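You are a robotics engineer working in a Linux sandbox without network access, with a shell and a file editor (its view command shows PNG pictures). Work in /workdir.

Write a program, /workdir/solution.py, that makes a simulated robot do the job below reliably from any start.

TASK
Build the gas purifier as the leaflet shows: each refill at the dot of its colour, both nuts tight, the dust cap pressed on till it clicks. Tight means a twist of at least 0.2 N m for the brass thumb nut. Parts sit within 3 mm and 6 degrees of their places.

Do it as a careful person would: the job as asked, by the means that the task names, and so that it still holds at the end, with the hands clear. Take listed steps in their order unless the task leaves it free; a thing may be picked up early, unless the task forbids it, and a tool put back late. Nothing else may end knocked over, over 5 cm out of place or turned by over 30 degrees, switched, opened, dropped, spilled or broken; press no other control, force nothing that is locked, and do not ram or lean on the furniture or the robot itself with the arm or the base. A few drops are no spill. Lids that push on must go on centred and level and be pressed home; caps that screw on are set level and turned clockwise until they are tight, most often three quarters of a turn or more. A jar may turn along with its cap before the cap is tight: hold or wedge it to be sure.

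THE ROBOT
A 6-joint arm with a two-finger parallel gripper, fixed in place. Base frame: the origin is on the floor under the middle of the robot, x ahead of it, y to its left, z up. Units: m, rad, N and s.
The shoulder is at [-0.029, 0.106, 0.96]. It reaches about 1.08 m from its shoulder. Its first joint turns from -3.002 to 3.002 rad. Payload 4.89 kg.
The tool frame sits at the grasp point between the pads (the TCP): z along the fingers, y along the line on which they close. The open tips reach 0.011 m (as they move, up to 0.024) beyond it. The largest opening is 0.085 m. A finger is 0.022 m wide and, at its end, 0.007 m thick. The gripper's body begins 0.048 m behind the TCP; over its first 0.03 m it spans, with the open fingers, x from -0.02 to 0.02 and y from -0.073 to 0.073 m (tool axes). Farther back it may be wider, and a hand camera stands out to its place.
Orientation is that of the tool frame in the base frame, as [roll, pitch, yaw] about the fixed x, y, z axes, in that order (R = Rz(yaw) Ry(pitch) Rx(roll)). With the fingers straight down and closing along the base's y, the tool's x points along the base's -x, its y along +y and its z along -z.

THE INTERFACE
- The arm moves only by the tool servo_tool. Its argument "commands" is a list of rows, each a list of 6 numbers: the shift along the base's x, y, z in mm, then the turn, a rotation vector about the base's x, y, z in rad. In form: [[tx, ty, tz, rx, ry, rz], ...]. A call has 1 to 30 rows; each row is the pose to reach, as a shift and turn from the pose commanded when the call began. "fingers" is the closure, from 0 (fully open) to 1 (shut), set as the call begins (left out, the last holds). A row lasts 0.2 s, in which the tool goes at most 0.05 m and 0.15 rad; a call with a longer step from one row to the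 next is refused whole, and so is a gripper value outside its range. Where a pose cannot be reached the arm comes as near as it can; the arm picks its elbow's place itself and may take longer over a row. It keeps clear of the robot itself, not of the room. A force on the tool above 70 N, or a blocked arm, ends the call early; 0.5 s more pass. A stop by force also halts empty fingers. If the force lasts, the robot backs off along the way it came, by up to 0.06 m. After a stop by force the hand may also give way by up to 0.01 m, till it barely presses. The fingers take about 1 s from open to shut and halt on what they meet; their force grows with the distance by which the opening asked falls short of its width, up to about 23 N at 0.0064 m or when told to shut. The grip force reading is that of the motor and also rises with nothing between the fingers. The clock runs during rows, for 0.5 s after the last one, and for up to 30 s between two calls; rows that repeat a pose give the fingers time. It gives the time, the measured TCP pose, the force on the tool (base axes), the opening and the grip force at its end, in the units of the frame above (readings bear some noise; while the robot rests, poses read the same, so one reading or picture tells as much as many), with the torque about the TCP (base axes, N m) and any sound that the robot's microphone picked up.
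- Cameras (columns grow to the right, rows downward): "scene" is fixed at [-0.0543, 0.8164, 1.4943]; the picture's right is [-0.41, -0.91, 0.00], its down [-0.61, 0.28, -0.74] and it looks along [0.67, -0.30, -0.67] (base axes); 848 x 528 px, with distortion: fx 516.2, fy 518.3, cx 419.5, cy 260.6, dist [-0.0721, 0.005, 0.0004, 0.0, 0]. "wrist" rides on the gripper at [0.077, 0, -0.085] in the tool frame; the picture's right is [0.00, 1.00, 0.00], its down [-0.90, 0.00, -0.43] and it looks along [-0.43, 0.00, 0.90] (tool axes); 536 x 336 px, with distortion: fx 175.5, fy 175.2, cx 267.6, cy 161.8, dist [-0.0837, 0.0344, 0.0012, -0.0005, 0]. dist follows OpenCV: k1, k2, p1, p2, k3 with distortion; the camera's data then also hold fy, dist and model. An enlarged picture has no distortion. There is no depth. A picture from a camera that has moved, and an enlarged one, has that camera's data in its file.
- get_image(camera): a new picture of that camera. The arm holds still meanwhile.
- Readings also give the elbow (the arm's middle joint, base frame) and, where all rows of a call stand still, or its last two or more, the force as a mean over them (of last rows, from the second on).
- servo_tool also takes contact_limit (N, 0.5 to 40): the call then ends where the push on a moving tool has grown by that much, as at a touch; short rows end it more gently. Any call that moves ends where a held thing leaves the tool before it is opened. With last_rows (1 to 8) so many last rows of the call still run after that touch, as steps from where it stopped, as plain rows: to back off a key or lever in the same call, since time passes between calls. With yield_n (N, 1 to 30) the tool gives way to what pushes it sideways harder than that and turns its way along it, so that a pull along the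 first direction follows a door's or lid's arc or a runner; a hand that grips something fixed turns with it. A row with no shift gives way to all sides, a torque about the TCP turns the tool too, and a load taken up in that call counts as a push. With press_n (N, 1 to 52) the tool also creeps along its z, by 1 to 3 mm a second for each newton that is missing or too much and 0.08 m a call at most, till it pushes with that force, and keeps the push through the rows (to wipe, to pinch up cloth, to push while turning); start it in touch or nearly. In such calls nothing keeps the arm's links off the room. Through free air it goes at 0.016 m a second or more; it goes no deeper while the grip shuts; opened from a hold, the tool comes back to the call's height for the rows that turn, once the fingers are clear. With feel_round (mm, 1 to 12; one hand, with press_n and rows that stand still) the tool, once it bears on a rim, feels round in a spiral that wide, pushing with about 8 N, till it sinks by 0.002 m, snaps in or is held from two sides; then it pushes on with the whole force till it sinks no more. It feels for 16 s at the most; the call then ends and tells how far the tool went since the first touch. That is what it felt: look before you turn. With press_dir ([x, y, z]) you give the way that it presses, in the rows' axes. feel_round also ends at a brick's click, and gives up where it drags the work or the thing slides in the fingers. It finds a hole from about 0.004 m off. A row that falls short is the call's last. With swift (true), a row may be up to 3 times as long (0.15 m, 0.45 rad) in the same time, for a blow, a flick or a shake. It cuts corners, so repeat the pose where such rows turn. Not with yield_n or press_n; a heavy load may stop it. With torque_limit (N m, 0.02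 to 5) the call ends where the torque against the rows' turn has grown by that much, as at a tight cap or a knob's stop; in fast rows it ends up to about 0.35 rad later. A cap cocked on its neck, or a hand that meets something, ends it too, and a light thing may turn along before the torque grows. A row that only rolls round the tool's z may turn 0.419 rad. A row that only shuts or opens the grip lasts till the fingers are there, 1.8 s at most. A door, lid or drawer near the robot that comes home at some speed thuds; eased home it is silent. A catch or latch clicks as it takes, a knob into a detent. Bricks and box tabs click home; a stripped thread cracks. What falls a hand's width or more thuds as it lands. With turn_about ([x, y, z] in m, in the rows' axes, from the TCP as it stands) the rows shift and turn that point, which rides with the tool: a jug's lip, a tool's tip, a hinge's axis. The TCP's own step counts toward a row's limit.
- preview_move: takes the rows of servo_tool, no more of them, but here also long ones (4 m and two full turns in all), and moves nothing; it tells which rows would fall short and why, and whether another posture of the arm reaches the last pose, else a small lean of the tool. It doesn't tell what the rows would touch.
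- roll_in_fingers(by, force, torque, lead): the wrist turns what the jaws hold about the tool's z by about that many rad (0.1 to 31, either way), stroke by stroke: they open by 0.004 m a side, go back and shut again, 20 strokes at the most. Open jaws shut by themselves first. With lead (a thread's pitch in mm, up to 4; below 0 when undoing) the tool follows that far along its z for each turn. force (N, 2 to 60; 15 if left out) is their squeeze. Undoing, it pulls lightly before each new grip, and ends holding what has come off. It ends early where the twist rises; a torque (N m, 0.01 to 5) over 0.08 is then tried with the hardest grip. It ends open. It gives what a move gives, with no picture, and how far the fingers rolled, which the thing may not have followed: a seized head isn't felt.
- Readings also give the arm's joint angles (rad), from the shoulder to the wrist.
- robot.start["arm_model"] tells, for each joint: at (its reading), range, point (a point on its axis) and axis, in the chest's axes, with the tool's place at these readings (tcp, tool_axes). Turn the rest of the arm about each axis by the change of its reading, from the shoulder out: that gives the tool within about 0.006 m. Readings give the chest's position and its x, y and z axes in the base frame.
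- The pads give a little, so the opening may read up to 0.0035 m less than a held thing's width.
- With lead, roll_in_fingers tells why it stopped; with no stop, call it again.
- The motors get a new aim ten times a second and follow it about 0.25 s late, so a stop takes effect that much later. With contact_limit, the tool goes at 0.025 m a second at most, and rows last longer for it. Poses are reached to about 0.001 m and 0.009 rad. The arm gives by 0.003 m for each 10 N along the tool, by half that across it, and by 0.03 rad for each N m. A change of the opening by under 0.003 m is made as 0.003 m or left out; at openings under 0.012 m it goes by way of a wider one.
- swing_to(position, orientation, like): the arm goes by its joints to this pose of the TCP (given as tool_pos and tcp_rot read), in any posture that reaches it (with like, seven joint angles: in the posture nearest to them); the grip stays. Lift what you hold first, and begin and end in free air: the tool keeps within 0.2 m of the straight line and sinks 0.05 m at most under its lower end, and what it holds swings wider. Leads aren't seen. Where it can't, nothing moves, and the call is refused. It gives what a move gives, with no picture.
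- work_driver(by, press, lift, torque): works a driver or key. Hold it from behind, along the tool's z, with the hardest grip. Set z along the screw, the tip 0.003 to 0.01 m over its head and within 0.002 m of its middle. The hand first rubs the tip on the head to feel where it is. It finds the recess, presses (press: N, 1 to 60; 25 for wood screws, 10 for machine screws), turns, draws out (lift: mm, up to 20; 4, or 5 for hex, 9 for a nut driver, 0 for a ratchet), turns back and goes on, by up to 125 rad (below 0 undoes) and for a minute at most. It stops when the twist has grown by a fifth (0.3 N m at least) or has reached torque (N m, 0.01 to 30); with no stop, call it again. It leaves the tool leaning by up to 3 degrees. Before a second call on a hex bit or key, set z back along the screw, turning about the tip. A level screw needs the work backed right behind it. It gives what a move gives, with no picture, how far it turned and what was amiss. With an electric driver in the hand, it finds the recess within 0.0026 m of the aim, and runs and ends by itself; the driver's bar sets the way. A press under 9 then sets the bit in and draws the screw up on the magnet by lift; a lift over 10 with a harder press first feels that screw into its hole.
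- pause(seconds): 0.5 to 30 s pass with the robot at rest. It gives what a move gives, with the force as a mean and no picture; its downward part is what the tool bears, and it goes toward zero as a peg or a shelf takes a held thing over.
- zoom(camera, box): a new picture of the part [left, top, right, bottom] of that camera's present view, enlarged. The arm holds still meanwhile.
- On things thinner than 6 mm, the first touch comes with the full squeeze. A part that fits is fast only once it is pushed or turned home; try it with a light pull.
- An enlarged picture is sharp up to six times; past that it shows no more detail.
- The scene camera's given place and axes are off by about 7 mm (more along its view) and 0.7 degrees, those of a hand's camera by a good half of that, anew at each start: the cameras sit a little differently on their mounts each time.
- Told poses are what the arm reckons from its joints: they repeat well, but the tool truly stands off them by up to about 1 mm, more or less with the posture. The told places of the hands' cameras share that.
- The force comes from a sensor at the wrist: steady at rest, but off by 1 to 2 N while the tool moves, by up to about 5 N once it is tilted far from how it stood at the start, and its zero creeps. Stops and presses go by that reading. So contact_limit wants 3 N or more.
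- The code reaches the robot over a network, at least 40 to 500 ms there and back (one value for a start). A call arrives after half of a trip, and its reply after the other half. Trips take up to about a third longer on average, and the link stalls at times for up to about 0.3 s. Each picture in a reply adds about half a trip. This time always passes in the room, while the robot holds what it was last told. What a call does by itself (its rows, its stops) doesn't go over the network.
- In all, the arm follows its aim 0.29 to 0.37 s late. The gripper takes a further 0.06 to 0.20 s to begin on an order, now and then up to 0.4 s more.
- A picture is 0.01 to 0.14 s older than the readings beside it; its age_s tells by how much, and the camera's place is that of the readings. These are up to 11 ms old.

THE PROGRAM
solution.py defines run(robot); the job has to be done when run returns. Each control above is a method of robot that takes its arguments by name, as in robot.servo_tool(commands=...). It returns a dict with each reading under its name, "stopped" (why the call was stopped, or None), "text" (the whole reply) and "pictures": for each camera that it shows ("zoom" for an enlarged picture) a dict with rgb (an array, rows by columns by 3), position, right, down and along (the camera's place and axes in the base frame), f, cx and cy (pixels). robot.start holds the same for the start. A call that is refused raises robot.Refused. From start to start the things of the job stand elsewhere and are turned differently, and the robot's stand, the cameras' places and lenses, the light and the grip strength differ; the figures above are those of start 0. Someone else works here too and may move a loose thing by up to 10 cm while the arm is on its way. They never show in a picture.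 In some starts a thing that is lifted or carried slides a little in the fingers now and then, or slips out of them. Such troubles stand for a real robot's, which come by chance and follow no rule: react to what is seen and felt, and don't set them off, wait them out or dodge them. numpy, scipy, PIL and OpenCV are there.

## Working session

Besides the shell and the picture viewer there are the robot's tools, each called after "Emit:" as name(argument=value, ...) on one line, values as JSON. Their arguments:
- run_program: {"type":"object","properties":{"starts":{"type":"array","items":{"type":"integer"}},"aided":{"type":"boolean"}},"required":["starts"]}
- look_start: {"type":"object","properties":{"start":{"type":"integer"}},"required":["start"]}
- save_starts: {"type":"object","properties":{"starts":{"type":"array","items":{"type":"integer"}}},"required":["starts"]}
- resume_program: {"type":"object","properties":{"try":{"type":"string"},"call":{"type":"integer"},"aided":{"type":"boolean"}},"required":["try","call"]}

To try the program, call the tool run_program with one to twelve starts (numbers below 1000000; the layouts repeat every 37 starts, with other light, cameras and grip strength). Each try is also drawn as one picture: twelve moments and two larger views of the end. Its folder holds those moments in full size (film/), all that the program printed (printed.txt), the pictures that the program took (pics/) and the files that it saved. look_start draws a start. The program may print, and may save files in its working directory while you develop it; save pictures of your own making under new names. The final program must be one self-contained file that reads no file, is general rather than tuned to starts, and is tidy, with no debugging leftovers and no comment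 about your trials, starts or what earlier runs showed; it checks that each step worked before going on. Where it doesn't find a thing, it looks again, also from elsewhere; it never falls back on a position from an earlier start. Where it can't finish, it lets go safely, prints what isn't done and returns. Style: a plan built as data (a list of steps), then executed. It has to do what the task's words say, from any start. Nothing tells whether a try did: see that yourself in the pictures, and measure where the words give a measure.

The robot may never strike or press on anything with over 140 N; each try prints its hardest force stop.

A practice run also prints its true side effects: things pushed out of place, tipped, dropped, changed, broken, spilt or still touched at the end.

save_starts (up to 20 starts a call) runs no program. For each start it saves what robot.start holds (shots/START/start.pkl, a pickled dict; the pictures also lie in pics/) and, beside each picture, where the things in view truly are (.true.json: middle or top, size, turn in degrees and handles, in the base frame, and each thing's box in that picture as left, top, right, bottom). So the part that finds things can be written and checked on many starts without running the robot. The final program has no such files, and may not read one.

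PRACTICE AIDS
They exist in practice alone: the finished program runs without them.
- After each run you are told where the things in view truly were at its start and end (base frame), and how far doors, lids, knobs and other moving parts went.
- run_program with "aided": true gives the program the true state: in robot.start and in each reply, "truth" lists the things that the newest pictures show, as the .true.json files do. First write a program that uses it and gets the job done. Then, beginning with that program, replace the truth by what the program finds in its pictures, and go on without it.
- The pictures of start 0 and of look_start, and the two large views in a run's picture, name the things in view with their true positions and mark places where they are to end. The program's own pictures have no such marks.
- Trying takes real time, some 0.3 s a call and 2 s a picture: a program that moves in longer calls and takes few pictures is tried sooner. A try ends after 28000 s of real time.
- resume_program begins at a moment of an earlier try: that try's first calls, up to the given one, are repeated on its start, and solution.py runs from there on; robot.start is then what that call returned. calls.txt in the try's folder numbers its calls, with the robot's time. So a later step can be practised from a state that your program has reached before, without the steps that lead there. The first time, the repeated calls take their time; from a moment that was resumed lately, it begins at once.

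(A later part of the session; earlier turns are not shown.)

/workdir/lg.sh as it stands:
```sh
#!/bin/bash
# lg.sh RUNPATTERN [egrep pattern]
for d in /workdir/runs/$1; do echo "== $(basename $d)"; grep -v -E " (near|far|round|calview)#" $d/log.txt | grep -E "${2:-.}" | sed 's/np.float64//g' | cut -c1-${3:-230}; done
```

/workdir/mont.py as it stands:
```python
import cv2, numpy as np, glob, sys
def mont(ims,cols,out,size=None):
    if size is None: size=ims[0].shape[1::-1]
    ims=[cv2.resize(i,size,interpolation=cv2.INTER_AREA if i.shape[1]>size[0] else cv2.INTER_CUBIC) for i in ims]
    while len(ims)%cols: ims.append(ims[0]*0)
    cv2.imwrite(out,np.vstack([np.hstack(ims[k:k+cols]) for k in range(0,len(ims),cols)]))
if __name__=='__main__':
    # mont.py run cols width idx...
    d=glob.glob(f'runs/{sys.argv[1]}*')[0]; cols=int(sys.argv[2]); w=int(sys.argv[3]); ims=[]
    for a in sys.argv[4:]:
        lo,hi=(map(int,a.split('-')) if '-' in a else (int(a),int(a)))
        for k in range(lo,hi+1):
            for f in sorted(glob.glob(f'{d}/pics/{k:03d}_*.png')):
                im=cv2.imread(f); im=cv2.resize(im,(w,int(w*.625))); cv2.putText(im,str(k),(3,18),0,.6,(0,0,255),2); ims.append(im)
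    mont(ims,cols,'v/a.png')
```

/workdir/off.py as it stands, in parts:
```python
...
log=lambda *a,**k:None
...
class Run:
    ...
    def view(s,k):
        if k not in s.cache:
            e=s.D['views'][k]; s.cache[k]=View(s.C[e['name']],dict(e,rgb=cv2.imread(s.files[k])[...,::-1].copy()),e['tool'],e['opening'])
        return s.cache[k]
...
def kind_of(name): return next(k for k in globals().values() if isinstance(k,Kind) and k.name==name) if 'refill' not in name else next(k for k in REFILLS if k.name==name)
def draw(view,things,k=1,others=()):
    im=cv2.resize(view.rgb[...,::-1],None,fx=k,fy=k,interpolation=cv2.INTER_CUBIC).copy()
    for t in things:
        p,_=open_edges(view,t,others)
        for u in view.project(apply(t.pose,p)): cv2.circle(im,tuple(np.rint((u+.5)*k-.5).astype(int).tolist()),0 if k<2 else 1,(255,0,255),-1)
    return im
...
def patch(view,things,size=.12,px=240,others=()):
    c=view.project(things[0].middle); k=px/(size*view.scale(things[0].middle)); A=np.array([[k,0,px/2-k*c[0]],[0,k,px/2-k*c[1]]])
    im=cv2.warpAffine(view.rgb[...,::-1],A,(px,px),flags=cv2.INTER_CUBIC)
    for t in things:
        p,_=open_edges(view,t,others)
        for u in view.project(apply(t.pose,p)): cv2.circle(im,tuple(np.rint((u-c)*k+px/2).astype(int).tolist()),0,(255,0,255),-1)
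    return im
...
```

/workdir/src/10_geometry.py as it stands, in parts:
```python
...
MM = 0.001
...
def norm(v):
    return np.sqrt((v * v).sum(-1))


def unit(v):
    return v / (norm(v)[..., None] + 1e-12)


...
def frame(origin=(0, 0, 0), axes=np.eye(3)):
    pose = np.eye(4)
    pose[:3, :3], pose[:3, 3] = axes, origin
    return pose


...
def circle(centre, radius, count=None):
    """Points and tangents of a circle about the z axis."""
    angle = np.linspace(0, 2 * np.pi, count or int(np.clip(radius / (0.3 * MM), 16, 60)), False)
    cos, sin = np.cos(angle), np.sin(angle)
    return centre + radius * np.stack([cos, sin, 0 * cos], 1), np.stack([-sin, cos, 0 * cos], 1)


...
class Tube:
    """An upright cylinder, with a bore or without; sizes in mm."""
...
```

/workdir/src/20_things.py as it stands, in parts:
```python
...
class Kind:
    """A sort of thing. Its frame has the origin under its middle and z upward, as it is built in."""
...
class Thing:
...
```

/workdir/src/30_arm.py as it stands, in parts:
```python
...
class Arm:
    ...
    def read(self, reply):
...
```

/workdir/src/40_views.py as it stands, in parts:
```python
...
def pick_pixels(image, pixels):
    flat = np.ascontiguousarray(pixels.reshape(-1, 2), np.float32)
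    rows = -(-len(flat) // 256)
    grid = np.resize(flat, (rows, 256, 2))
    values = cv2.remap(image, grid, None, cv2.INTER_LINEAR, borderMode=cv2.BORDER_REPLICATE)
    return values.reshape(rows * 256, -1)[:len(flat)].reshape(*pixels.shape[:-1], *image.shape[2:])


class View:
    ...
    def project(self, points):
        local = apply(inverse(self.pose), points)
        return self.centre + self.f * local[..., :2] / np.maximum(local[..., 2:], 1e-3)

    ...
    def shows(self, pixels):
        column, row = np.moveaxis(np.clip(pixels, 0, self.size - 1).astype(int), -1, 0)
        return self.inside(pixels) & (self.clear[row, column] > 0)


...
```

```bash
cd /workdir
ls runs | tail -8; ./lg.sh '043_*' 'STEP|roll|load|lower|top|lined|TROUBLE|grip|seek|hover' 260; cat off.py show.py seq.py
```

```text
042_start12
042_start16
042_start2
042_start7
043_start12
043_start16
043_start2
043_start7
== 043_start12
  61.7 STEP 16 clamp bar over the studs call 60
  99.9 seek#37 clamp bar ((0.95), 0.95, False) [-0.42 1.06 0.13] -0.93 0.27
 104.9 hover#39 0.96 0.80 [0.44 0.06 0.17]
 108.6 grip 32.00 36.10 [-0.10 0.50 -0.10]
 112.7 TROUBLE stopped in row 4: the held thing left the tool; the commanded pose is now the measured one
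 174.1 seek#55 clamp bar ((0.95), 0.97, False) [-0.41 1.00 0.11] -0.94 0.08
 177.6 hover#57 0.96 0.80 [0.54 0.10 0.14]
 181.7 grip 32.00 36.10 [-0.40 -0.40 -0.50]
 186.5 load#59 0.81 [0.36 0.74 0.81 0.30 0.23 0.16] [0.73 0.62 4.40] [-0.01 -0.39 0.05] 32.00
 189.8 load#60 0.77 [0.42 0.77 0.75 0.31 0.30 0.15] [-0.24 0.60 4.57] [-0.00 -0.17 0.02] 32.00
 195.8 lined [-0.83 0.70 32.59]
 199.7 lower [-0.71 -0.10 -0.01] [-0.40 0.00 -2.30] [-0.01 -0.04 -0.02]
 205.8 top -0.35 [0.00 -0.50 0.60]
 206.9 STEP 17 thumb nut at the blue end call 133
 212.8 seek#62 thumb nut ((0.99), 0.42, True) [1.09 0.31 1.12] 9.90 0.00
 217.1 hover#64 0.62 0.93 [0.14 0.37 -0.21]
 221.1 grip 26.40 35.90 [0.50 -0.70 0.00]
 228.3 load#66 0.61 [0.55 0.61 0.05 0.22 0.24 0.06] [-0.52 0.30 2.29] [0.00 0.18 -0.00] 26.40
 231.1 load#67 0.55 [0.52 0.50 0.04 0.25 0.23 0.03] [-0.33 0.39 1.89] [0.00 3.86 -0.00] 26.40
 233.6 lined [-0.22 0.05 20.94]
 235.8 lower [-0.17 0.63 5.64] [0.20 -0.40 0.30] [0.04 -0.02 0.02]
 235.8 load#69 0.65 [0.59 0.33 0.10 0.23 0.02 0.10] [0.07 0.37 1.74] [-0.00 7.62 -0.00] 26.40
 302.6 roll#70 162.18 None 0]] | fingers rolled: 19.897 | strokes: 7 [0.04 -0.02 -0.01] ['stopped', 'text', 't', 'tool_pos', 'tcp_rot', 'contact_force', 'mean force', 'torque', 'opening', 'grasp_force', 'joint angles', 'elbow', 'chest position', 'chest axes', 
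 366.6 roll#71 161.48 None 0]] | fingers rolled: 15.708 | strokes: 6 [-0.01 0.04 -0.01] ['stopped', 'text', 't', 'tool_pos', 'tcp_rot', 'contact_force', 'mean force', 'torque', 'opening', 'grasp_force', 'joint angles', 'elbow', 'chest position', 'chest axes', 
 391.7 roll#72 161.32 the twist at the wrist rose to the torque asked for 0]] | fingers rolled: 2.286 | strokes: 3 | stopped: the twist at the wrist rose to the torque asked for [0.07 0.01 -0.01] ['stopped', 'text', 't', 'tool_pos', 'tcp_rot', 'contact_force',
 397.9 top 0.02 [0.00 -0.30 1.00]
 399.0 STEP 18 thumb nut at the black end call 167
 405.7 seek#75 thumb nut ((0.99), 0.37, True) [-0.51 0.94 1.21] 10.08 0.00
 408.8 hover#77 0.59 0.93 [0.12 0.64 -0.21]
 412.8 grip 26.40 35.50 [0.60 -0.60 0.10]
 420.4 load#79 0.63 [0.63 0.57 0.11 0.21 0.11 0.06] [-0.40 0.30 0.03] [-0.00 0.04 0.00] 26.40
 423.2 load#80 0.61 [0.58 0.58 0.10 0.21 0.08 0.04] [0.73 0.32 -0.03] [0.01 4.78 0.00] 26.40
 426.0 lined [0.06 -0.56 19.92]
 427.4 lower [-0.11 -0.92 17.42] [-0.20 0.10 0.10] [0.00 -0.02 0.00]
 427.4 load#82 0.61 [0.61 0.31 0.22 0.23 0.10 0.11] [-0.59 0.64 -0.05] [0.02 0.02 0.00] 26.40
 450.4 roll#83 174.94 the grip shut on nothing 0]] | fingers rolled: 4.189 | strokes: 2 | stopped: the grip shut on nothing [-0.02 0.09 -0.01] ['stopped', 'text', 't', 'tool_pos', 'tcp_rot', 'contact_force', 'mean force', 'torque', 'opening', 'grasp_force', 'j
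 452.7 roll#84 174.94 the jaws are shut, and hold nothing 0]] | fingers rolled: 0.0 | strokes: 0 | stopped: the jaws are shut, and hold nothing [0.02 0.05 -0.02] ['stopped', 'text', 't', 'tool_pos', 'tcp_rot', 'contact_force', 'mean force', 'torque', 'opening'
 455.1 roll#85 174.94 the jaws are shut, and hold nothing 0]] | fingers rolled: 0.0 | strokes: 0 | stopped: the jaws are shut, and hold nothing [0.00 0.04 -0.02] ['stopped', 'text', 't', 'tool_pos', 'tcp_rot', 'contact_force', 'mean force', 'torque', 'opening'
 457.5 roll#86 174.94 the jaws are shut, and hold nothing 0]] | fingers rolled: 0.0 | strokes: 0 | stopped: the jaws are shut, and hold nothing [0.00 0.07 -0.01] ['stopped', 'text', 't', 'tool_pos', 'tcp_rot', 'contact_force', 'mean force', 'torque', 'opening'
 459.8 roll#87 174.94 the jaws are shut, and hold nothing 0]] | fingers rolled: 0.0 | strokes: 0 | stopped: the jaws are shut, and hold nothing [-0.04 0.09 -0.02] ['stopped', 'text', 't', 'tool_pos', 'tcp_rot', 'contact_force', 'mean force', 'torque', 'opening
 462.2 roll#88 174.94 the jaws are shut, and hold nothing 0]] | fingers rolled: 0.0 | strokes: 0 | stopped: the jaws are shut, and hold nothing [0.00 0.07 -0.01] ['stopped', 'text', 't', 'tool_pos', 'tcp_rot', 'contact_force', 'mean force', 'torque', 'opening'
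 468.6 top 7.21 [0.30 -0.10 0.90]
 474.7 top 7.31 [0.70 0.40 0.50]
 480.8 top 7.41 [0.10 0.30 0.90]
 481.9 TROUBLE the top of the thumb nut is +7 mm off
 489.8 seek thumb nut not found
 565.5 TROUBLE no loose thumb nut is to be seen
== 043_start16
  50.4 STEP 16 clamp bar over the studs call 42
  89.5 seek#22 clamp bar ((0.93), 0.89, False) [-0.83 0.60 0.57] 15.28 0.56
  95.5 hover#24 0.95 0.81 [0.72 -0.30 0.10]
 100.2 grip 31.90 25.50 [-0.30 0.60 0.00]
 107.9 load#26 0.89 [0.89 0.85 0.24 0.26 0.17 0.06] [-0.62 0.43 0.30] [-0.01 0.41 0.11] 31.90
 111.3 load#27 0.87 [0.87 0.80 0.30 0.27 0.16 0.06] [-0.56 0.44 0.31] [-0.02 0.35 0.02] 31.90
 115.3 lined [-0.01 0.23 32.23]
 119.1 lower [-0.40 0.12 0.53] [0.20 1.00 -1.80] [-0.11 0.01 -0.04]
 125.3 top 0.34 [0.80 0.90 1.70]
 126.5 STEP 17 thumb nut at the blue end call 69
 133.0 seek#29 thumb nut ((1.0), 0.5, False) [-1.36 1.74 4.77] 8.54 160.59
 140.2 hover#31 0.24 0.77 [-1.32 0.43 -0.10]
 140.2 TROUBLE the thumb nut is not where it was seen
 151.9 seek#33 thumb nut ((1.0), 0.51, True) [0.84 -0.42 -4.92] 7.88 0.00
 157.8 seek#36 thumb nut ((0.97), 0.35, True) [-0.68 -0.55 2.24] 10.12 0.00
 160.8 hover#38 0.60 0.97 [0.83 1.05 -0.21]
 164.8 grip 26.90 25.80 [0.70 0.30 0.70]
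 171.1 load#40 0.60 [0.60 0.43 0.11 0.24 0.24 0.04] [-0.15 0.58 0.09] [0.01 0.10 0.00] 26.90
 174.4 load#41 0.59 [0.56 0.56 0.09 0.24 0.23 0.02] [1.32 0.42 0.12] [0.01 5.45 -0.00] 26.90
 177.2 lined [0.38 0.02 20.42]
 179.2 lower [-0.06 -0.27 7.92] [-0.30 0.70 0.70] [-0.05 0.05 -0.02]
 179.2 load#43 0.71 [0.50 0.33 0.12 0.24 0.04 0.12] [0.09 0.50 1.94] [-0.01 8.94 0.00] 26.40
 244.7 roll#44 161.47 None 0]] | fingers rolled: 17.628 | strokes: 7 [-0.09 -0.01 -0.03] ['stopped', 'text', 't', 'tool_pos', 'tcp_rot', 'contact_force', 'mean force', 'torque', 'opening', 'grasp_force', 'joint angles', 'elbow', 'chest position', 'chest axes',
 309.1 roll#45 158.87 None 0]] | fingers rolled: 15.708 | strokes: 6 [-0.11 0.05 -0.05] ['stopped', 'text', 't', 'tool_pos', 'tcp_rot', 'contact_force', 'mean force', 'torque', 'opening', 'grasp_force', 'joint angles', 'elbow', 'chest position', 'chest axes', 
 357.4 roll#46 158.01 the twist at the wrist rose to the torque asked for 0]] | fingers rolled: 5.358 | strokes: 5 | stopped: the twist at the wrist rose to the torque asked for [-0.04 0.04 -0.02] ['stopped', 'text', 't', 'tool_pos', 'tcp_rot', 'contact_force'
 363.7 top 0.52 [0.40 1.10 1.50]
 364.8 STEP 18 thumb nut at the black end call 119
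 372.0 seek#49 thumb nut ((0.97), 0.38, True) [-0.62 1.48 -0.05] 8.47 0.00
 375.0 hover#51 0.68 0.98 [1.28 0.35 -0.14]
 379.0 grip 26.40 25.60 [0.80 0.60 0.60]
 383.8 load#53 0.66 [0.66 0.64 0.02 0.20 0.08 0.03] [-0.09 0.51 0.01] [0.01 -0.10 -0.00] 26.40
 386.8 load#54 0.66 [0.66 0.64 0.08 0.24 0.22 0.06] [-0.09 0.56 0.01] [0.01 -0.12 -0.00] 26.40
 388.9 lined [0.27 0.65 20.35]
 391.0 lower [-0.38 1.70 7.16] [4.60 -0.10 0.80] [-0.02 0.03 -0.01]
 391.0 load#56 0.65 [0.65 0.58 0.17 0.22 0.09 0.18] [-0.19 0.62 -0.02] [0.01 -0.14 -0.00] 26.40
 455.0 roll#57 162.77 None 0]] | fingers rolled: 17.628 | strokes: 7 [-0.21 -0.01 -0.04] ['stopped', 'text', 't', 'tool_pos', 'tcp_rot', 'contact_force', 'mean force', 'torque', 'opening', 'grasp_force', 'joint angles', 'elbow', 'chest position', 'chest axes',
 517.8 roll#58 161.48 None 0]] | fingers rolled: 15.708 | strokes: 6 [-0.09 0.09 -0.06] ['stopped', 'text', 't', 'tool_pos', 'tcp_rot', 'contact_force', 'mean force', 'torque', 'opening', 'grasp_force', 'joint angles', 'elbow', 'chest position', 'chest axes', 
 591.2 roll#59 161.49 None 0]] | fingers rolled: 9.704 | strokes: 8 [-0.20 0.10 -0.03] ['stopped', 'text', 't', 'tool_pos', 'tcp_rot', 'contact_force', 'mean force', 'torque', 'opening', 'grasp_force', 'joint angles', 'elbow', 'chest position', 'chest axes', '
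 603.9 roll#60 161.49 the twist at the wrist rose to the torque asked for 0]] | fingers rolled: 0.017 | strokes: 2 | stopped: the twist at the wrist rose to the torque asked for [-0.22 0.07 -0.03] ['stopped', 'text', 't', 'tool_pos', 'tcp_rot', 'contact_force'
 610.1 top 1.31 [1.00 1.10 0.80]
== 043_start2
  50.3 STEP 16 clamp bar over the studs call 42
  88.5 seek#22 clamp bar ((0.96), 0.89, False) [-0.06 0.11 0.44] -0.30 6.96
  95.5 hover#24 0.91 0.80 [0.48 -0.15 -0.14]
 100.0 grip 31.90 40.90 [0.40 0.20 0.90]
 110.1 load#26 0.70 [0.70 0.63 0.41 0.31 0.33 0.08] [-0.71 -0.14 0.45] [-0.01 0.09 -0.01] 31.90
 113.5 load#27 0.77 [0.77 0.70 0.39 0.29 0.28 0.14] [0.09 0.09 0.32] [-0.00 -0.33 -0.17] 31.90
 116.7 lined [0.20 0.06 32.13]
 120.6 lower [-0.10 1.08 0.53] [1.00 0.60 -1.30] [-0.10 0.12 0.02]
 127.2 top 0.35 [0.40 -0.10 1.10]
 128.3 STEP 17 thumb nut at the blue end call 68
 135.7 seek#29 thumb nut ((0.99), 0.3, True) [0.28 0.91 -0.22] 9.06 0.00
 140.7 hover#31 0.61 0.97 [1.35 0.24 -0.15]
 144.8 grip 26.90 40.30 [1.30 -1.10 0.60]
 152.3 load#33 0.69 [0.69 0.47 0.05 0.24 0.26 0.01] [-0.01 0.19 0.06] [0.00 0.16 -0.00] 26.90
 155.4 load#34 0.62 [0.60 0.62 0.03 0.18 0.19 0.02] [-0.67 0.03 2.40] [-0.01 0.10 -0.00] 26.90
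 157.3 lined [-0.16 0.76 20.47]
 159.1 lower [0.18 1.48 13.47] [1.20 -0.10 1.00] [0.04 0.05 -0.01]
 159.1 load#36 0.80 [0.57 0.57 0.07 0.21 0.21 0.03] [-0.76 -0.00 2.80] [-0.00 3.81 0.00] 26.90
 210.1 roll#37 170.68 the grip shut on nothing 0]] | fingers rolled: 6.859 | strokes: 4 | stopped: the grip shut on nothing [0.02 0.21 -0.01] ['stopped', 'text', 't', 'tool_pos', 'tcp_rot', 'contact_force', 'mean force', 'torque', 'opening', 'grasp_force', 'jo
 212.6 roll#38 170.68 the jaws are shut, and hold nothing 0]] | fingers rolled: 0.0 | strokes: 0 | stopped: the jaws are shut, and hold nothing [0.00 0.21 -0.01] ['stopped', 'text', 't', 'tool_pos', 'tcp_rot', 'contact_force', 'mean force', 'torque', 'opening'
 215.0 roll#39 170.68 the jaws are shut, and hold nothing 0]] | fingers rolled: 0.0 | strokes: 0 | stopped: the jaws are shut, and hold nothing [0.00 0.21 -0.02] ['stopped', 'text', 't', 'tool_pos', 'tcp_rot', 'contact_force', 'mean force', 'torque', 'opening'
 217.5 roll#40 170.68 the jaws are shut, and hold nothing 0]] | fingers rolled: 0.0 | strokes: 0 | stopped: the jaws are shut, and hold nothing [-0.03 0.20 -0.01] ['stopped', 'text', 't', 'tool_pos', 'tcp_rot', 'contact_force', 'mean force', 'torque', 'opening
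 219.9 roll#41 170.68 the jaws are shut, and hold nothing 0]] | fingers rolled: 0.0 | strokes: 0 | stopped: the jaws are shut, and hold nothing [-0.05 0.19 -0.02] ['stopped', 'text', 't', 'tool_pos', 'tcp_rot', 'contact_force', 'mean force', 'torque', 'opening
 222.4 roll#42 170.68 the jaws are shut, and hold nothing 0]] | fingers rolled: 0.0 | strokes: 0 | stopped: the jaws are shut, and hold nothing [-0.05 0.19 -0.01] ['stopped', 'text', 't', 'tool_pos', 'tcp_rot', 'contact_force', 'mean force', 'torque', 'opening
 229.1 top 6.19 [1.30 0.00 1.70]
 235.5 top 6.19 [1.10 -0.50 1.50]
 241.8 top 6.29 [1.50 0.20 1.60]
 243.0 TROUBLE the top of the thumb nut is +6 mm off
 251.1 seek thumb nut not found
 259.3 seek#47 thumb nut ((0.99), 0.56, True) [0.72 0.20 -1.35] 7.15 0.00
 265.9 seek#50 thumb nut ((1.0), 0.53, False) [-1.32 1.13 5.89] 8.29 157.48
 272.8 hover#52 0.22 0.77 [-0.50 0.75 -0.01]
 272.8 TROUBLE the thumb nut is not where it was seen
== 043_start7
  55.1 STEP 16 clamp bar over the studs call 42
  94.2 seek#22 clamp bar ((0.97), 0.97, False) [-0.57 0.75 0.82] -0.24 7.71
 100.7 hover#24 0.97 0.78 [-0.29 0.40 -0.09]
 104.9 grip 32.10 28.30 [0.40 0.20 0.20]
 114.9 load#26 0.78 [0.78 0.74 0.33 0.33 0.24 0.15] [-0.42 0.32 0.27] [0.01 0.22 0.15] 32.10
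 118.8 load#27 0.73 [0.73 0.70 0.42 0.39 0.29 0.15] [-0.28 0.27 0.42] [0.01 0.06 0.11] 32.10
 125.7 lined [-0.09 0.64 31.96]
 129.5 lower [0.22 0.15 -0.24] [0.20 0.10 -2.60] [0.01 0.03 0.01]
 136.2 top -0.33 [0.40 -0.30 0.80]
 137.4 STEP 17 thumb nut at the blue end call 71
 144.3 seek#29 thumb nut ((0.99), 0.39, True) [-0.09 0.70 -0.88] 0.30 0.00
 149.3 hover#31 0.67 1.00 [-0.16 1.05 -0.20]
 153.7 grip 26.70 29.20 [0.40 0.10 0.50]
 160.7 load#33 0.72 [0.64 0.72 0.12 0.28 0.23 0.02] [-0.71 0.40 2.10] [-0.01 0.16 -0.00] 26.70
 164.2 load#34 0.67 [0.66 0.67 0.15 0.32 0.31 0.10] [-0.69 0.33 2.10] [-0.02 0.10 -0.00] 26.70
 166.6 lined [0.19 -0.33 20.60]
 168.5 lower [0.26 0.80 12.80] [2.80 0.80 -1.70] [0.10 -0.16 0.00]
 168.5 load#36 0.91 [0.63 0.91 0.17 0.32 0.30 0.16] [-0.89 0.50 2.26] [-0.01 0.20 -0.00] 26.70
 189.4 roll#37 178.35 the grip shut on nothing 0]] | fingers rolled: 1.92 | strokes: 2 | stopped: the grip shut on nothing [0.01 -0.06 0.00] ['stopped', 'text', 't', 'tool_pos', 'tcp_rot', 'contact_force', 'mean force', 'torque', 'opening', 'grasp_force', 'joi
 192.0 roll#38 178.35 the jaws are shut, and hold nothing 0]] | fingers rolled: 0.0 | strokes: 0 | stopped: the jaws are shut, and hold nothing [0.03 -0.02 0.01] ['stopped', 'text', 't', 'tool_pos', 'tcp_rot', 'contact_force', 'mean force', 'torque', 'opening'
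 194.6 roll#39 178.35 the jaws are shut, and hold nothing 0]] | fingers rolled: 0.0 | strokes: 0 | stopped: the jaws are shut, and hold nothing [0.00 -0.03 0.01] ['stopped', 'text', 't', 'tool_pos', 'tcp_rot', 'contact_force', 'mean force', 'torque', 'opening'
 197.2 roll#40 178.35 the jaws are shut, and hold nothing 0]] | fingers rolled: 0.0 | strokes: 0 | stopped: the jaws are shut, and hold nothing [0.00 -0.06 0.01] ['stopped', 'text', 't', 'tool_pos', 'tcp_rot', 'contact_force', 'mean force', 'torque', 'opening'
 199.9 roll#41 178.35 the jaws are shut, and hold nothing 0]] | fingers rolled: 0.0 | strokes: 0 | stopped: the jaws are shut, and hold nothing [-0.01 -0.04 0.01] ['stopped', 'text', 't', 'tool_pos', 'tcp_rot', 'contact_force', 'mean force', 'torque', 'opening
 202.5 roll#42 178.35 the jaws are shut, and hold nothing 0]] | fingers rolled: 0.0 | strokes: 0 | stopped: the jaws are shut, and hold nothing [0.01 0.01 0.01] ['stopped', 'text', 't', 'tool_pos', 'tcp_rot', 'contact_force', 'mean force', 'torque', 'opening',
 209.5 top 6.56 [-0.10 0.10 0.30]
 216.0 top 6.76 [0.20 0.00 0.70]
 222.4 top 6.56 [0.20 0.40 0.30]
 223.7 TROUBLE the top of the thumb nut is +7 mm off
 232.4 seek thumb nut not found
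 243.5 seek#47 thumb nut ((1.0), 0.54, True) [-1.02 0.31 0.43] 7.71 0.00
 249.9 seek#50 thumb nut ((0.99), 0.35, True) [-0.64 0.27 1.39] 9.10 0.00
 253.1 hover#52 0.63 0.97 [0.25 0.00 -0.23]
 257.5 grip 26.70 29.20 [0.00 -0.60 -0.30]
 262.9 load#54 0.69 [0.69 0.63 0.09 0.32 0.31 0.06] [-0.07 0.41 0.04] [0.01 0.08 0.00] 26.70
 266.2 load#55 0.66 [0.66 0.63 0.35 0.38 0.44 0.32] [0.05 0.43 0.01] [-0.00 0.12 0.00] 26.70
 268.5 lined [-0.10 0.40 22.55]
 269.8 lower [-0.08 0.38 22.55] [0.40 0.00 1.00] [0.05 -0.01 0.03]
 269.8 load#57 0.68 [0.68 0.63 0.38 0.32 0.30 0.54] [0.04 0.40 0.02] [0.00 0.14 0.00] 26.70
 335.1 roll#58 180.44 None 0]] | fingers rolled: 17.628 | strokes: 7 [-0.01 -0.01 0.03] ['stopped', 'text', 't', 'tool_pos', 'tcp_rot', 'contact_force', 'mean force', 'torque', 'opening', 'grasp_force', 'joint angles', 'elbow', 'chest position', 'chest axes', 
 400.2 roll#59 179.64 None 0]] | fingers rolled: 15.708 | strokes: 6 [0.05 -0.07 0.01] ['stopped', 'text', 't', 'tool_pos', 'tcp_rot', 'contact_force', 'mean force', 'torque', 'opening', 'grasp_force', 'joint angles', 'elbow', 'chest position', 'chest axes', '
 463.5 roll#60 181.04 None 0]] | fingers rolled: 15.708 | strokes: 6 [0.05 -0.02 0.01] ['stopped', 'text', 't', 'tool_pos', 'tcp_rot', 'contact_force', 'mean force', 'torque', 'opening', 'grasp_force', 'joint angles', 'elbow', 'chest position', 'chest axes', '
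 527.4 roll#61 181.94 None 0]] | fingers rolled: 15.708 | strokes: 6 [0.03 -0.07 0.01] ['stopped', 'text', 't', 'tool_pos', 'tcp_rot', 'contact_force', 'mean force', 'torque', 'opening', 'grasp_force', 'joint angles', 'elbow', 'chest position', 'chest axes', '
 591.0 roll#62 181.44 None 0]] | fingers rolled: 15.708 | strokes: 6 [0.14 -0.07 0.02] ['stopped', 'text', 't', 'tool_pos', 'tcp_rot', 'contact_force', 'mean force', 'torque', 'opening', 'grasp_force', 'joint angles', 'elbow', 'chest position', 'chest axes', '
 654.4 roll#63 182.44 None 0]] | fingers rolled: 15.708 | strokes: 6 [0.06 -0.10 0.02] ['stopped', 'text', 't', 'tool_pos', 'tcp_rot', 'contact_force', 'mean force', 'torque', 'opening', 'grasp_force', 'joint angles', 'elbow', 'chest position', 'chest axes', '
 660.1 top 21.06 [-0.10 -0.50 1.20]
 666.1 top 21.06 [0.10 -0.10 0.90]
 672.8 top 21.16 [0.30 -0.60 0.90]
 674.0 TROUBLE the top of the thumb nut is +21 mm off
import glob,pickle,sys,time,json
for f in sorted(glob.glob('/workdir/src/[1-8]*.py')): exec(compile(open(f).read(),f,'exec'))
from mont import mont
log=lambda *a,**k:None
class FakeRobot:
    def __init__(s,start): s.start=start
class Run:
    def __init__(s,d):
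        d=glob.glob(f'/workdir/runs/{d}')[0] if not d.startswith('/') else d
        s.d=d; s.n=int(d.split('start')[1]); s.D=D=pickle.load(open(d+'/log.pkl','rb')); s.arm=Arm(FakeRobot(D['start']))
        s.C={k:Camera(s.arm,k) for k in ('wrist','scene')}; s.W=s.C['wrist']; s.files=sorted(glob.glob(d+'/pics/*_zoom.png'),key=lambda f:int(f.split('/')[-1].split('_')[0])); s.log=D['log']; s.cache={}; s.files=s.files[len(s.files)-len(D['views']):]
        for e in s.log:
            if e['tag']=='cal': s.W.pose=e['cam']; s.base=Thing(BASE,e['things'][0][1])
        first=[e for e in s.log if e['tag']=='first']
        if first: s.W.balance(s.view(first[0]['view']).rgb)
        if 'white' in D: s.W.white=D['white']
    def view(s,k):
        if k not in s.cache:
            e=s.D['views'][k]; s.cache[k]=View(s.C[e['name']],dict(e,rgb=cv2.imread(s.files[k])[...,::-1].copy()),e['tool'],e['opening'])
        return s.cache[k]
    def views(s,*tags): return [s.view(e['view']) for e in s.log if e['tag'] in tags]
    @property
    def truth(s):
        J=json.load(open(glob.glob(f'/workdir/shots/{s.n%37}/**/*scene.true.json',recursive=True)[0])); return J if isinstance(J,list) else J['things']
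    @property
    def zone(s):
        c=s.base.middle; c[2]=s.base.pose[2,3]; out=unit((c-s.arm.linkage.root)*[1,1,0]); return frame(c,axes_from(np.cross(out,Z),Z))
def kind_of(name): return next(k for k in globals().values() if isinstance(k,Kind) and k.name==name) if 'refill' not in name else next(k for k in REFILLS if k.name==name)
def draw(view,things,k=1,others=()):
    im=cv2.resize(view.rgb[...,::-1],None,fx=k,fy=k,interpolation=cv2.INTER_CUBIC).copy()
    for t in things:
        p,_=open_edges(view,t,others)
        for u in view.project(apply(t.pose,p)): cv2.circle(im,tuple(np.rint((u+.5)*k-.5).astype(int).tolist()),0 if k<2 else 1,(255,0,255),-1)
    return im
class Old(Run):
    def __init__(s,d):
        s.d=d; s.n=int(d.split('start')[1]); D=pickle.load(open(d+'/log.pkl','rb')); s.arm=Arm(FakeRobot(pickle.load(open(f'shots/{s.n}/start.pkl','rb'))))
        s.C={k:Camera(s.arm,k) for k in ('wrist','scene')}; s.W=s.C['wrist']; s.files=sorted(glob.glob(d+'/pics/*_zoom.png')); s.cache={}
        s.D=dict(views=D['log']); s.log=[dict(tag={'survey':'near'}.get(e['tag'],e['tag']),view=k) for k,e in enumerate(D['log'])]
        s.W.pose,_,bp=pickle.load(open('v/cal.pkl','rb'))[d.replace('/workdir/','')]; s.base=Thing(BASE,shifted(bp,-.001*Z)); s.W.balance(*[v.rgb for v in s.views('near')])
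OLD=sorted(glob.glob('runs/00[78]_*'),key=lambda d:int(d.split('start')[1]))
def runs(*pats):
    for p in pats:
        for d in (OLD if p=='old' else sorted(glob.glob('/workdir/runs/'+p))):
            R=Old(d) if '/007_' in d or '/008_' in d else Run(d)
            R.W.balance(*[v.rgb for v in R.views('near','far')]); yield R
def patch(view,things,size=.12,px=240,others=()):
    c=view.project(things[0].middle); k=px/(size*view.scale(things[0].middle)); A=np.array([[k,0,px/2-k*c[0]],[0,k,px/2-k*c[1]]])
    im=cv2.warpAffine(view.rgb[...,::-1],A,(px,px),flags=cv2.INTER_CUBIC)
    for t in things:
        p,_=open_edges(view,t,others)
        for u in view.project(apply(t.pose,p)): cv2.circle(im,tuple(np.rint((u-c)*k+px/2).astype(int).tolist()),0,(255,0,255),-1)
    return im
def load_ck(run,k):
    import base64
    g=globals(); 
    if 'restore' not in g:
        g.setdefault('log',lambda *a,**k:None); exec(open('/workdir/src/dev_ckpt.py').read(),g)
    f=glob.glob(f'/workdir/runs/{run}/ck{k:02d}_*')[0]
    class R0: Refused=Exception
    return restore(R0(),base64.b64encode(open(f,'rb').read()))[0]
# show.py RUNPATTERN tag[,tag] [from] [to] [cols] : overlays of logged fits
exec(open('/workdir/off.py').read())
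ims=[]; tags=sys.argv[2].split(','); lo=int(sys.argv[3]) if len(sys.argv)>3 else 0; hi=int(sys.argv[4]) if len(sys.argv)>4 else 9999; cols=int(sys.argv[5]) if len(sys.argv)>5 else 4
for d in sorted(glob.glob('/workdir/runs/'+sys.argv[1])):
    R=Run(d)
    for e in R.log:
        if e['tag'] in tags and lo<=e['view']<=hi:
            v=R.view(e['view']); T=[Thing(kind_of(n),p) for n,p in e['things']]
            im=draw(v,T,1); im=cv2.resize(im,(1920//cols,1200//cols),interpolation=cv2.INTER_AREA) if im.shape[1]!=1920//cols else im
            cv2.putText(im,'%d %s#%d'%(R.n,e['tag'],e['view']),(3,18),0,.6,(0,0,255),2); ims.append(im)
mont(ims,cols,'/workdir/v/a.png'); print(len(ims))
# seq.py RUN lo hi [cols] : all logged views in order, with overlays
exec(open('/workdir/off.py').read())
ims=[]; a=sys.argv[1:]; cols=4
while a:
    R=Run(a[0]); lo,hi=int(a[1]),int(a[2]); a=a[3:]; last={}
    for e in R.log:
        if lo<=e['view']<=hi and (e['things'] or e['view'] not in last): last[e['view']]=e
    for k,e in sorted(last.items()):
        v=R.view(k); im=cv2.resize(draw(v,[Thing(kind_of(n),p) for n,p in e['things']]),(480,300),interpolation=cv2.INTER_AREA); cv2.putText(im,'%d %s#%d'%(R.n,e['tag'],k),(3,18),0,.6,(0,0,255),2); ims.append(im)
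mont(ims,cols,'v/a.png')
```

```bash
cd /workdir && cat > v/t.py <<'E'
exec(open('/workdir/off.py').read())
ims=[]
for run,ks in (('043_start12',[64,66,67,69,70,72]),('043_start7',[31,34,36,37,55,57])):
    R=Run(run)
    for k in ks:
        e=[e for e in R.log if e['view']==k][-1]; v=R.view(k)
        T=[Thing(kind_of(n),p) for n,p in e['things']]
        im=cv2.resize(draw(v,T,2) if T else v.rgb[...,::-1],(640,400),interpolation=cv2.INTER_AREA); cv2.putText(im,'%d %s#%d'%(R.n,e['tag'],k),(3,18),0,.6,(0,0,255),2); ims.append(im)
mont(ims,3,'v/a.png')
E
timeout 120 python3 v/t.py
```

```text
(no output)
```

View /workdir/v/a.png

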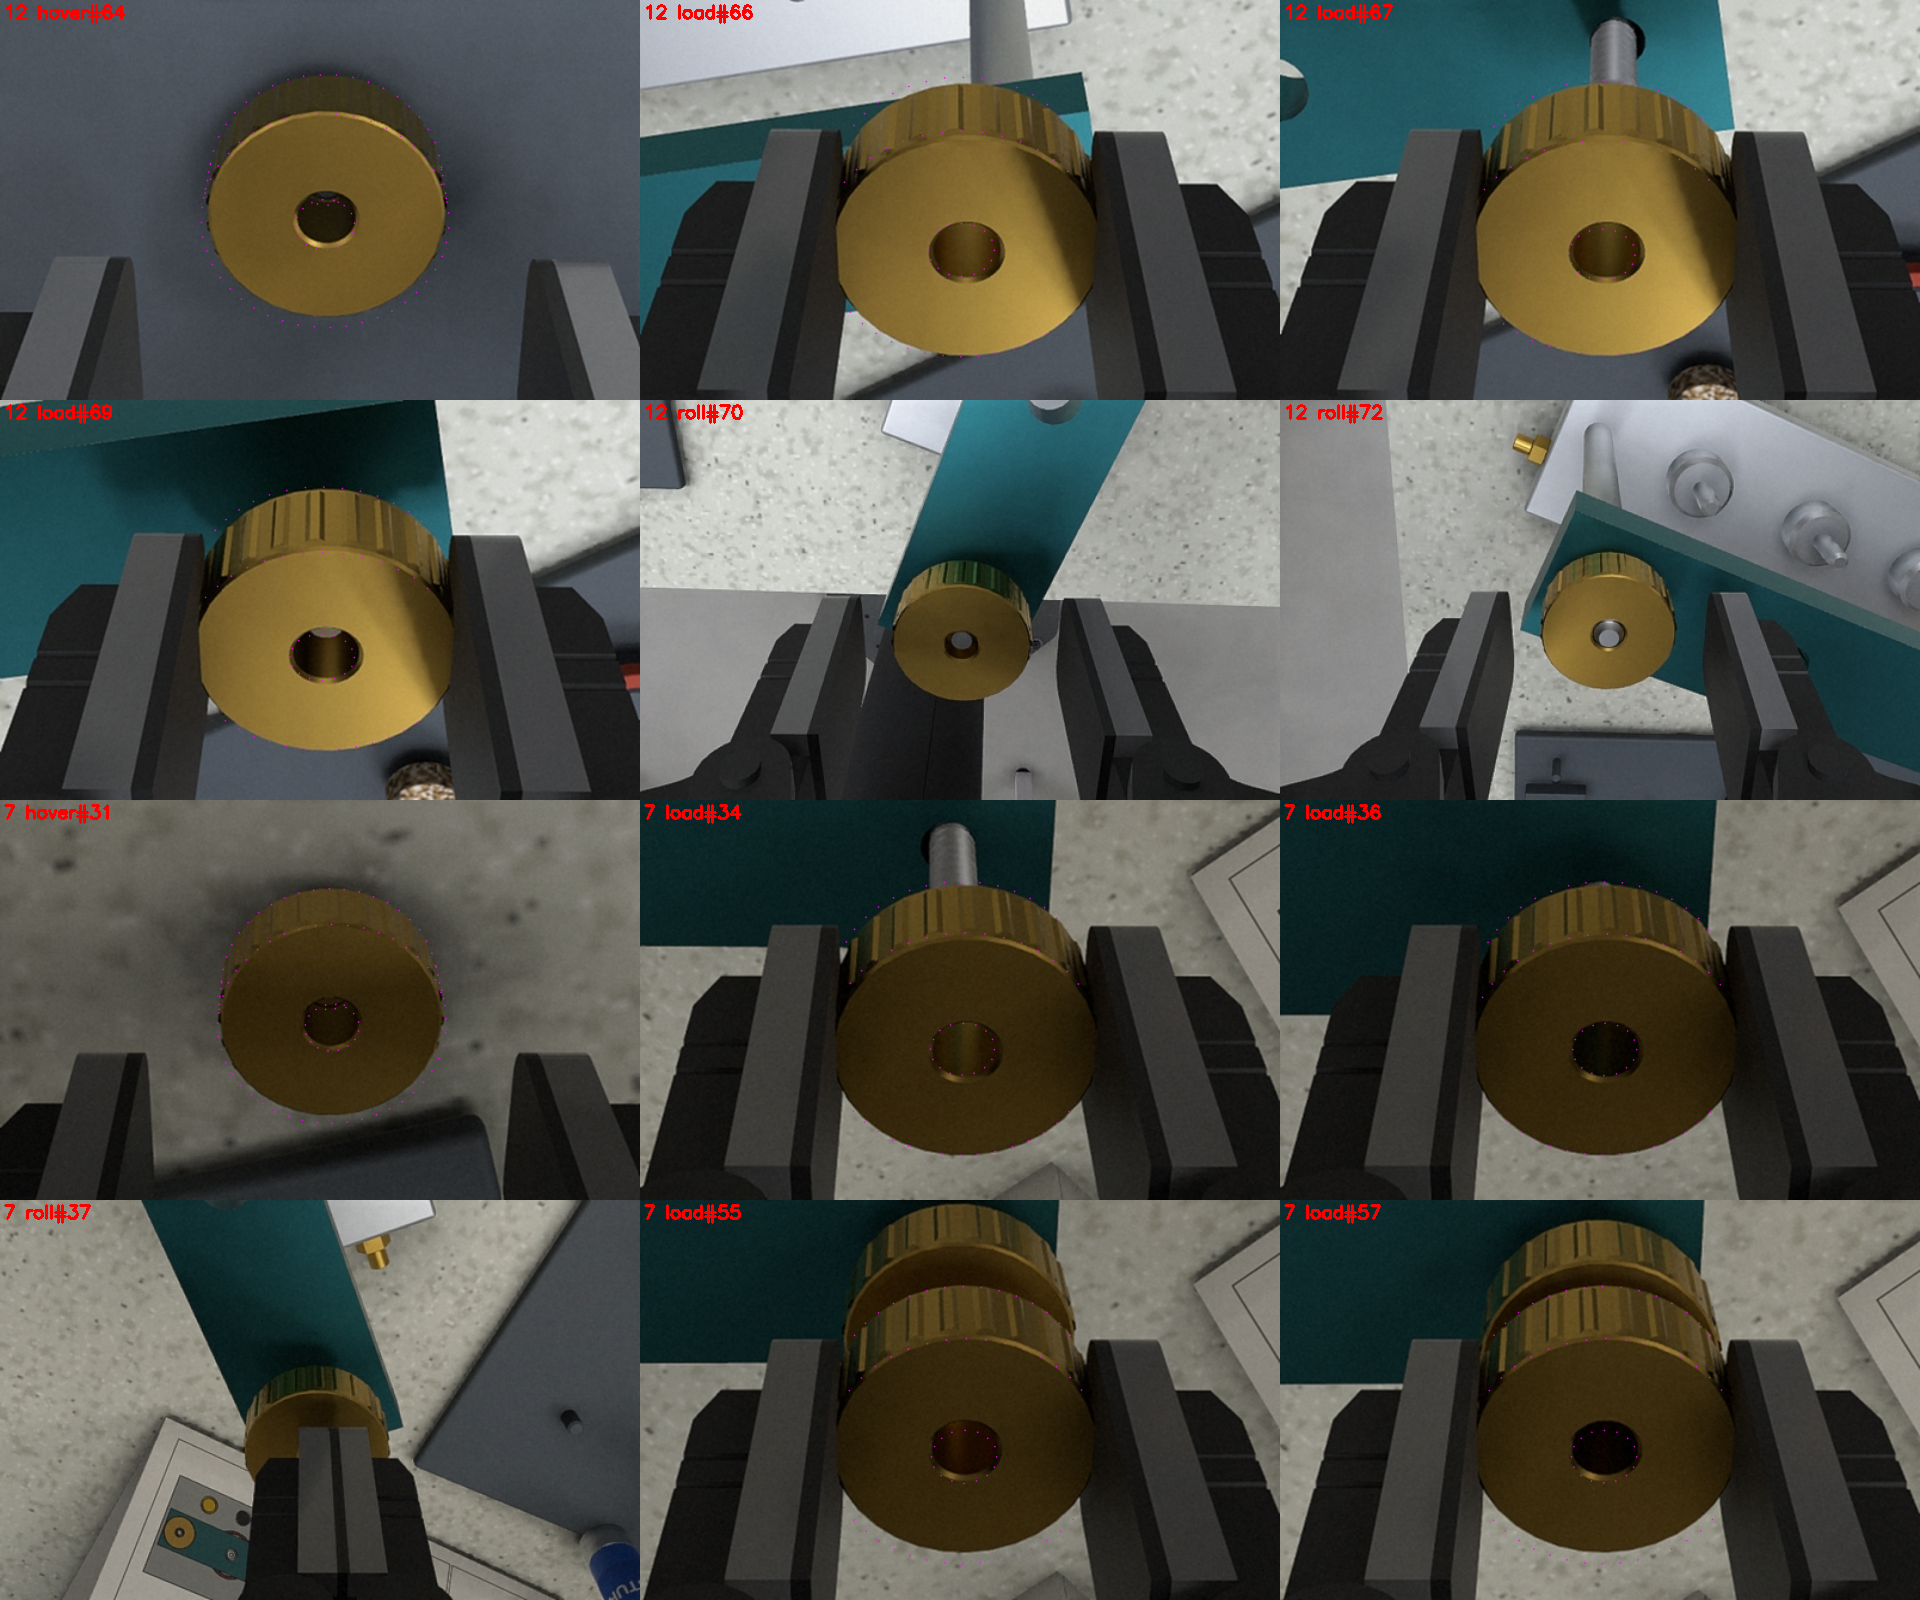

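```bash
cd /workdir && cat > v/t.py <<'E'
exec(open('/workdir/off.py').read())
from scipy.optimize import minimize
data=[]
for run in ('043_start12','043_start7','043_start2','043_start16'):
    R=Run(run); top=R.base.pose[2,3]-1*MM
    for i,e in enumerate(R.log):
        if e['tag']=='hover' and e['things'][0][0]=='thumb nut' and e['things'][0][1][2,2]>0.99:
            vs=[R.view(x['view']) for x in R.log[max(i-5,0):i] if x['tag']=='round'][-3:]+[R.view(e['view'])]
            data.append((run,vs,e['things'][0][1],top))
print(len(data))
# radial profile of edge strength of the top-face circle for every (r,z), after centring on the bore
def strength(vs,c,r,z):
    tot=[]
    for v in vs:
        p,t=circle(np.r_[c[:2],z],r,90); px=v.project(p); n=unit(v.project(p+0.1*MM*t)-px)[:,::-1]*[1,-1]
        ok=v.shows(px); g=norm(pick_pixels(v.logs,px+0.7*n)-pick_pixels(v.logs,px-0.7*n))
        tot.append(np.minimum(g,0.5)[ok].mean())
    return np.mean(tot)
for run,vs,pose,top in data:
    c=pose[:3,3].copy(); best=None
    for r0 in (12.6,13.2,13.8):
      for z0 in (13,14,15):
        res=minimize(lambda x:-strength(vs,c+np.r_[x[:2],0]*MM,x[2]*MM,c[2]+x[3]*MM)-0.7*strength(vs,c+np.r_[x[:2],0]*MM,x[4]*MM,c[2]+x[3]*MM),[0,0,r0,z0,3.5],method='Nelder-Mead',options=dict(xatol=.02,fatol=1e-4,initial_simplex=np.r_[[[0,0,r0,z0,3.5]],np.array([0,0,r0,z0,3.5])+np.diag([.6,.6,.3,.6,.2])]))
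        if best is None or res.fun<best.fun: best=res
    x=best.x; print(run,np.round(x,2),round(best.fun,3),'top z',round((c[2]-top)/MM+x[3],1))
E
timeout 500 python3 v/t.py
```

```text
7
043_start12 [ 0.05 -0.25 13.49 12.16  3.43] -0.73 top z 21.8
043_start12 [ 0.11 -0.55 13.48 12.37  3.43] -0.695 top z 22.2
043_start7 [-0.34 -0.64 13.4  13.99  3.46] -0.544 top z 14.1
043_start7 [-0.25 -0.09 13.5  13.05  3.41] -0.773 top z 21.9
043_start2 [-1.34 -0.26 13.31 14.41  3.32] -0.671 top z 23.3
043_start16 [-0.87 -0.72 13.38 13.04  3.37] -0.658 top z 23.0
043_start16 [-1.39 -0.63 13.49 13.67  3.32] -0.643 top z 22.0
```

```bash
cd /workdir && cat >> v/t.py <<'E'
    c=c+np.r_[x[:2],0]*MM; c[2]+=(x[3]-14)*MM; 
    ims=[]
    for v in vs:
        K=Kind('n',[Tube(13.45,(4,14),bore=3.4)]); t=Thing(K,frame(c))
        ims.append(patch(v,[t],.045,480))
    OUT=globals().get('OUT',[])+ims
mont(OUT[:4]+OUT[8:12]+OUT[20:24],4,'v/a.png')
E
timeout 500 python3 v/t.py
```

```text
7
043_start12 [ 0.05 -0.25 13.49 12.16  3.43] -0.73 top z 21.8
043_start12 [ 0.11 -0.55 13.48 12.37  3.43] -0.695 top z 22.2
043_start7 [-0.34 -0.64 13.4  13.99  3.46] -0.544 top z 14.1
043_start7 [-0.25 -0.09 13.5  13.05  3.41] -0.773 top z 21.9
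043_start2 [-1.34 -0.26 13.31 14.41  3.32] -0.671 top z 23.3
043_start16 [-0.87 -0.72 13.38 13.04  3.37] -0.658 top z 23.0
043_start16 [-1.39 -0.63 13.49 13.67  3.32] -0.643 top z 22.0
```

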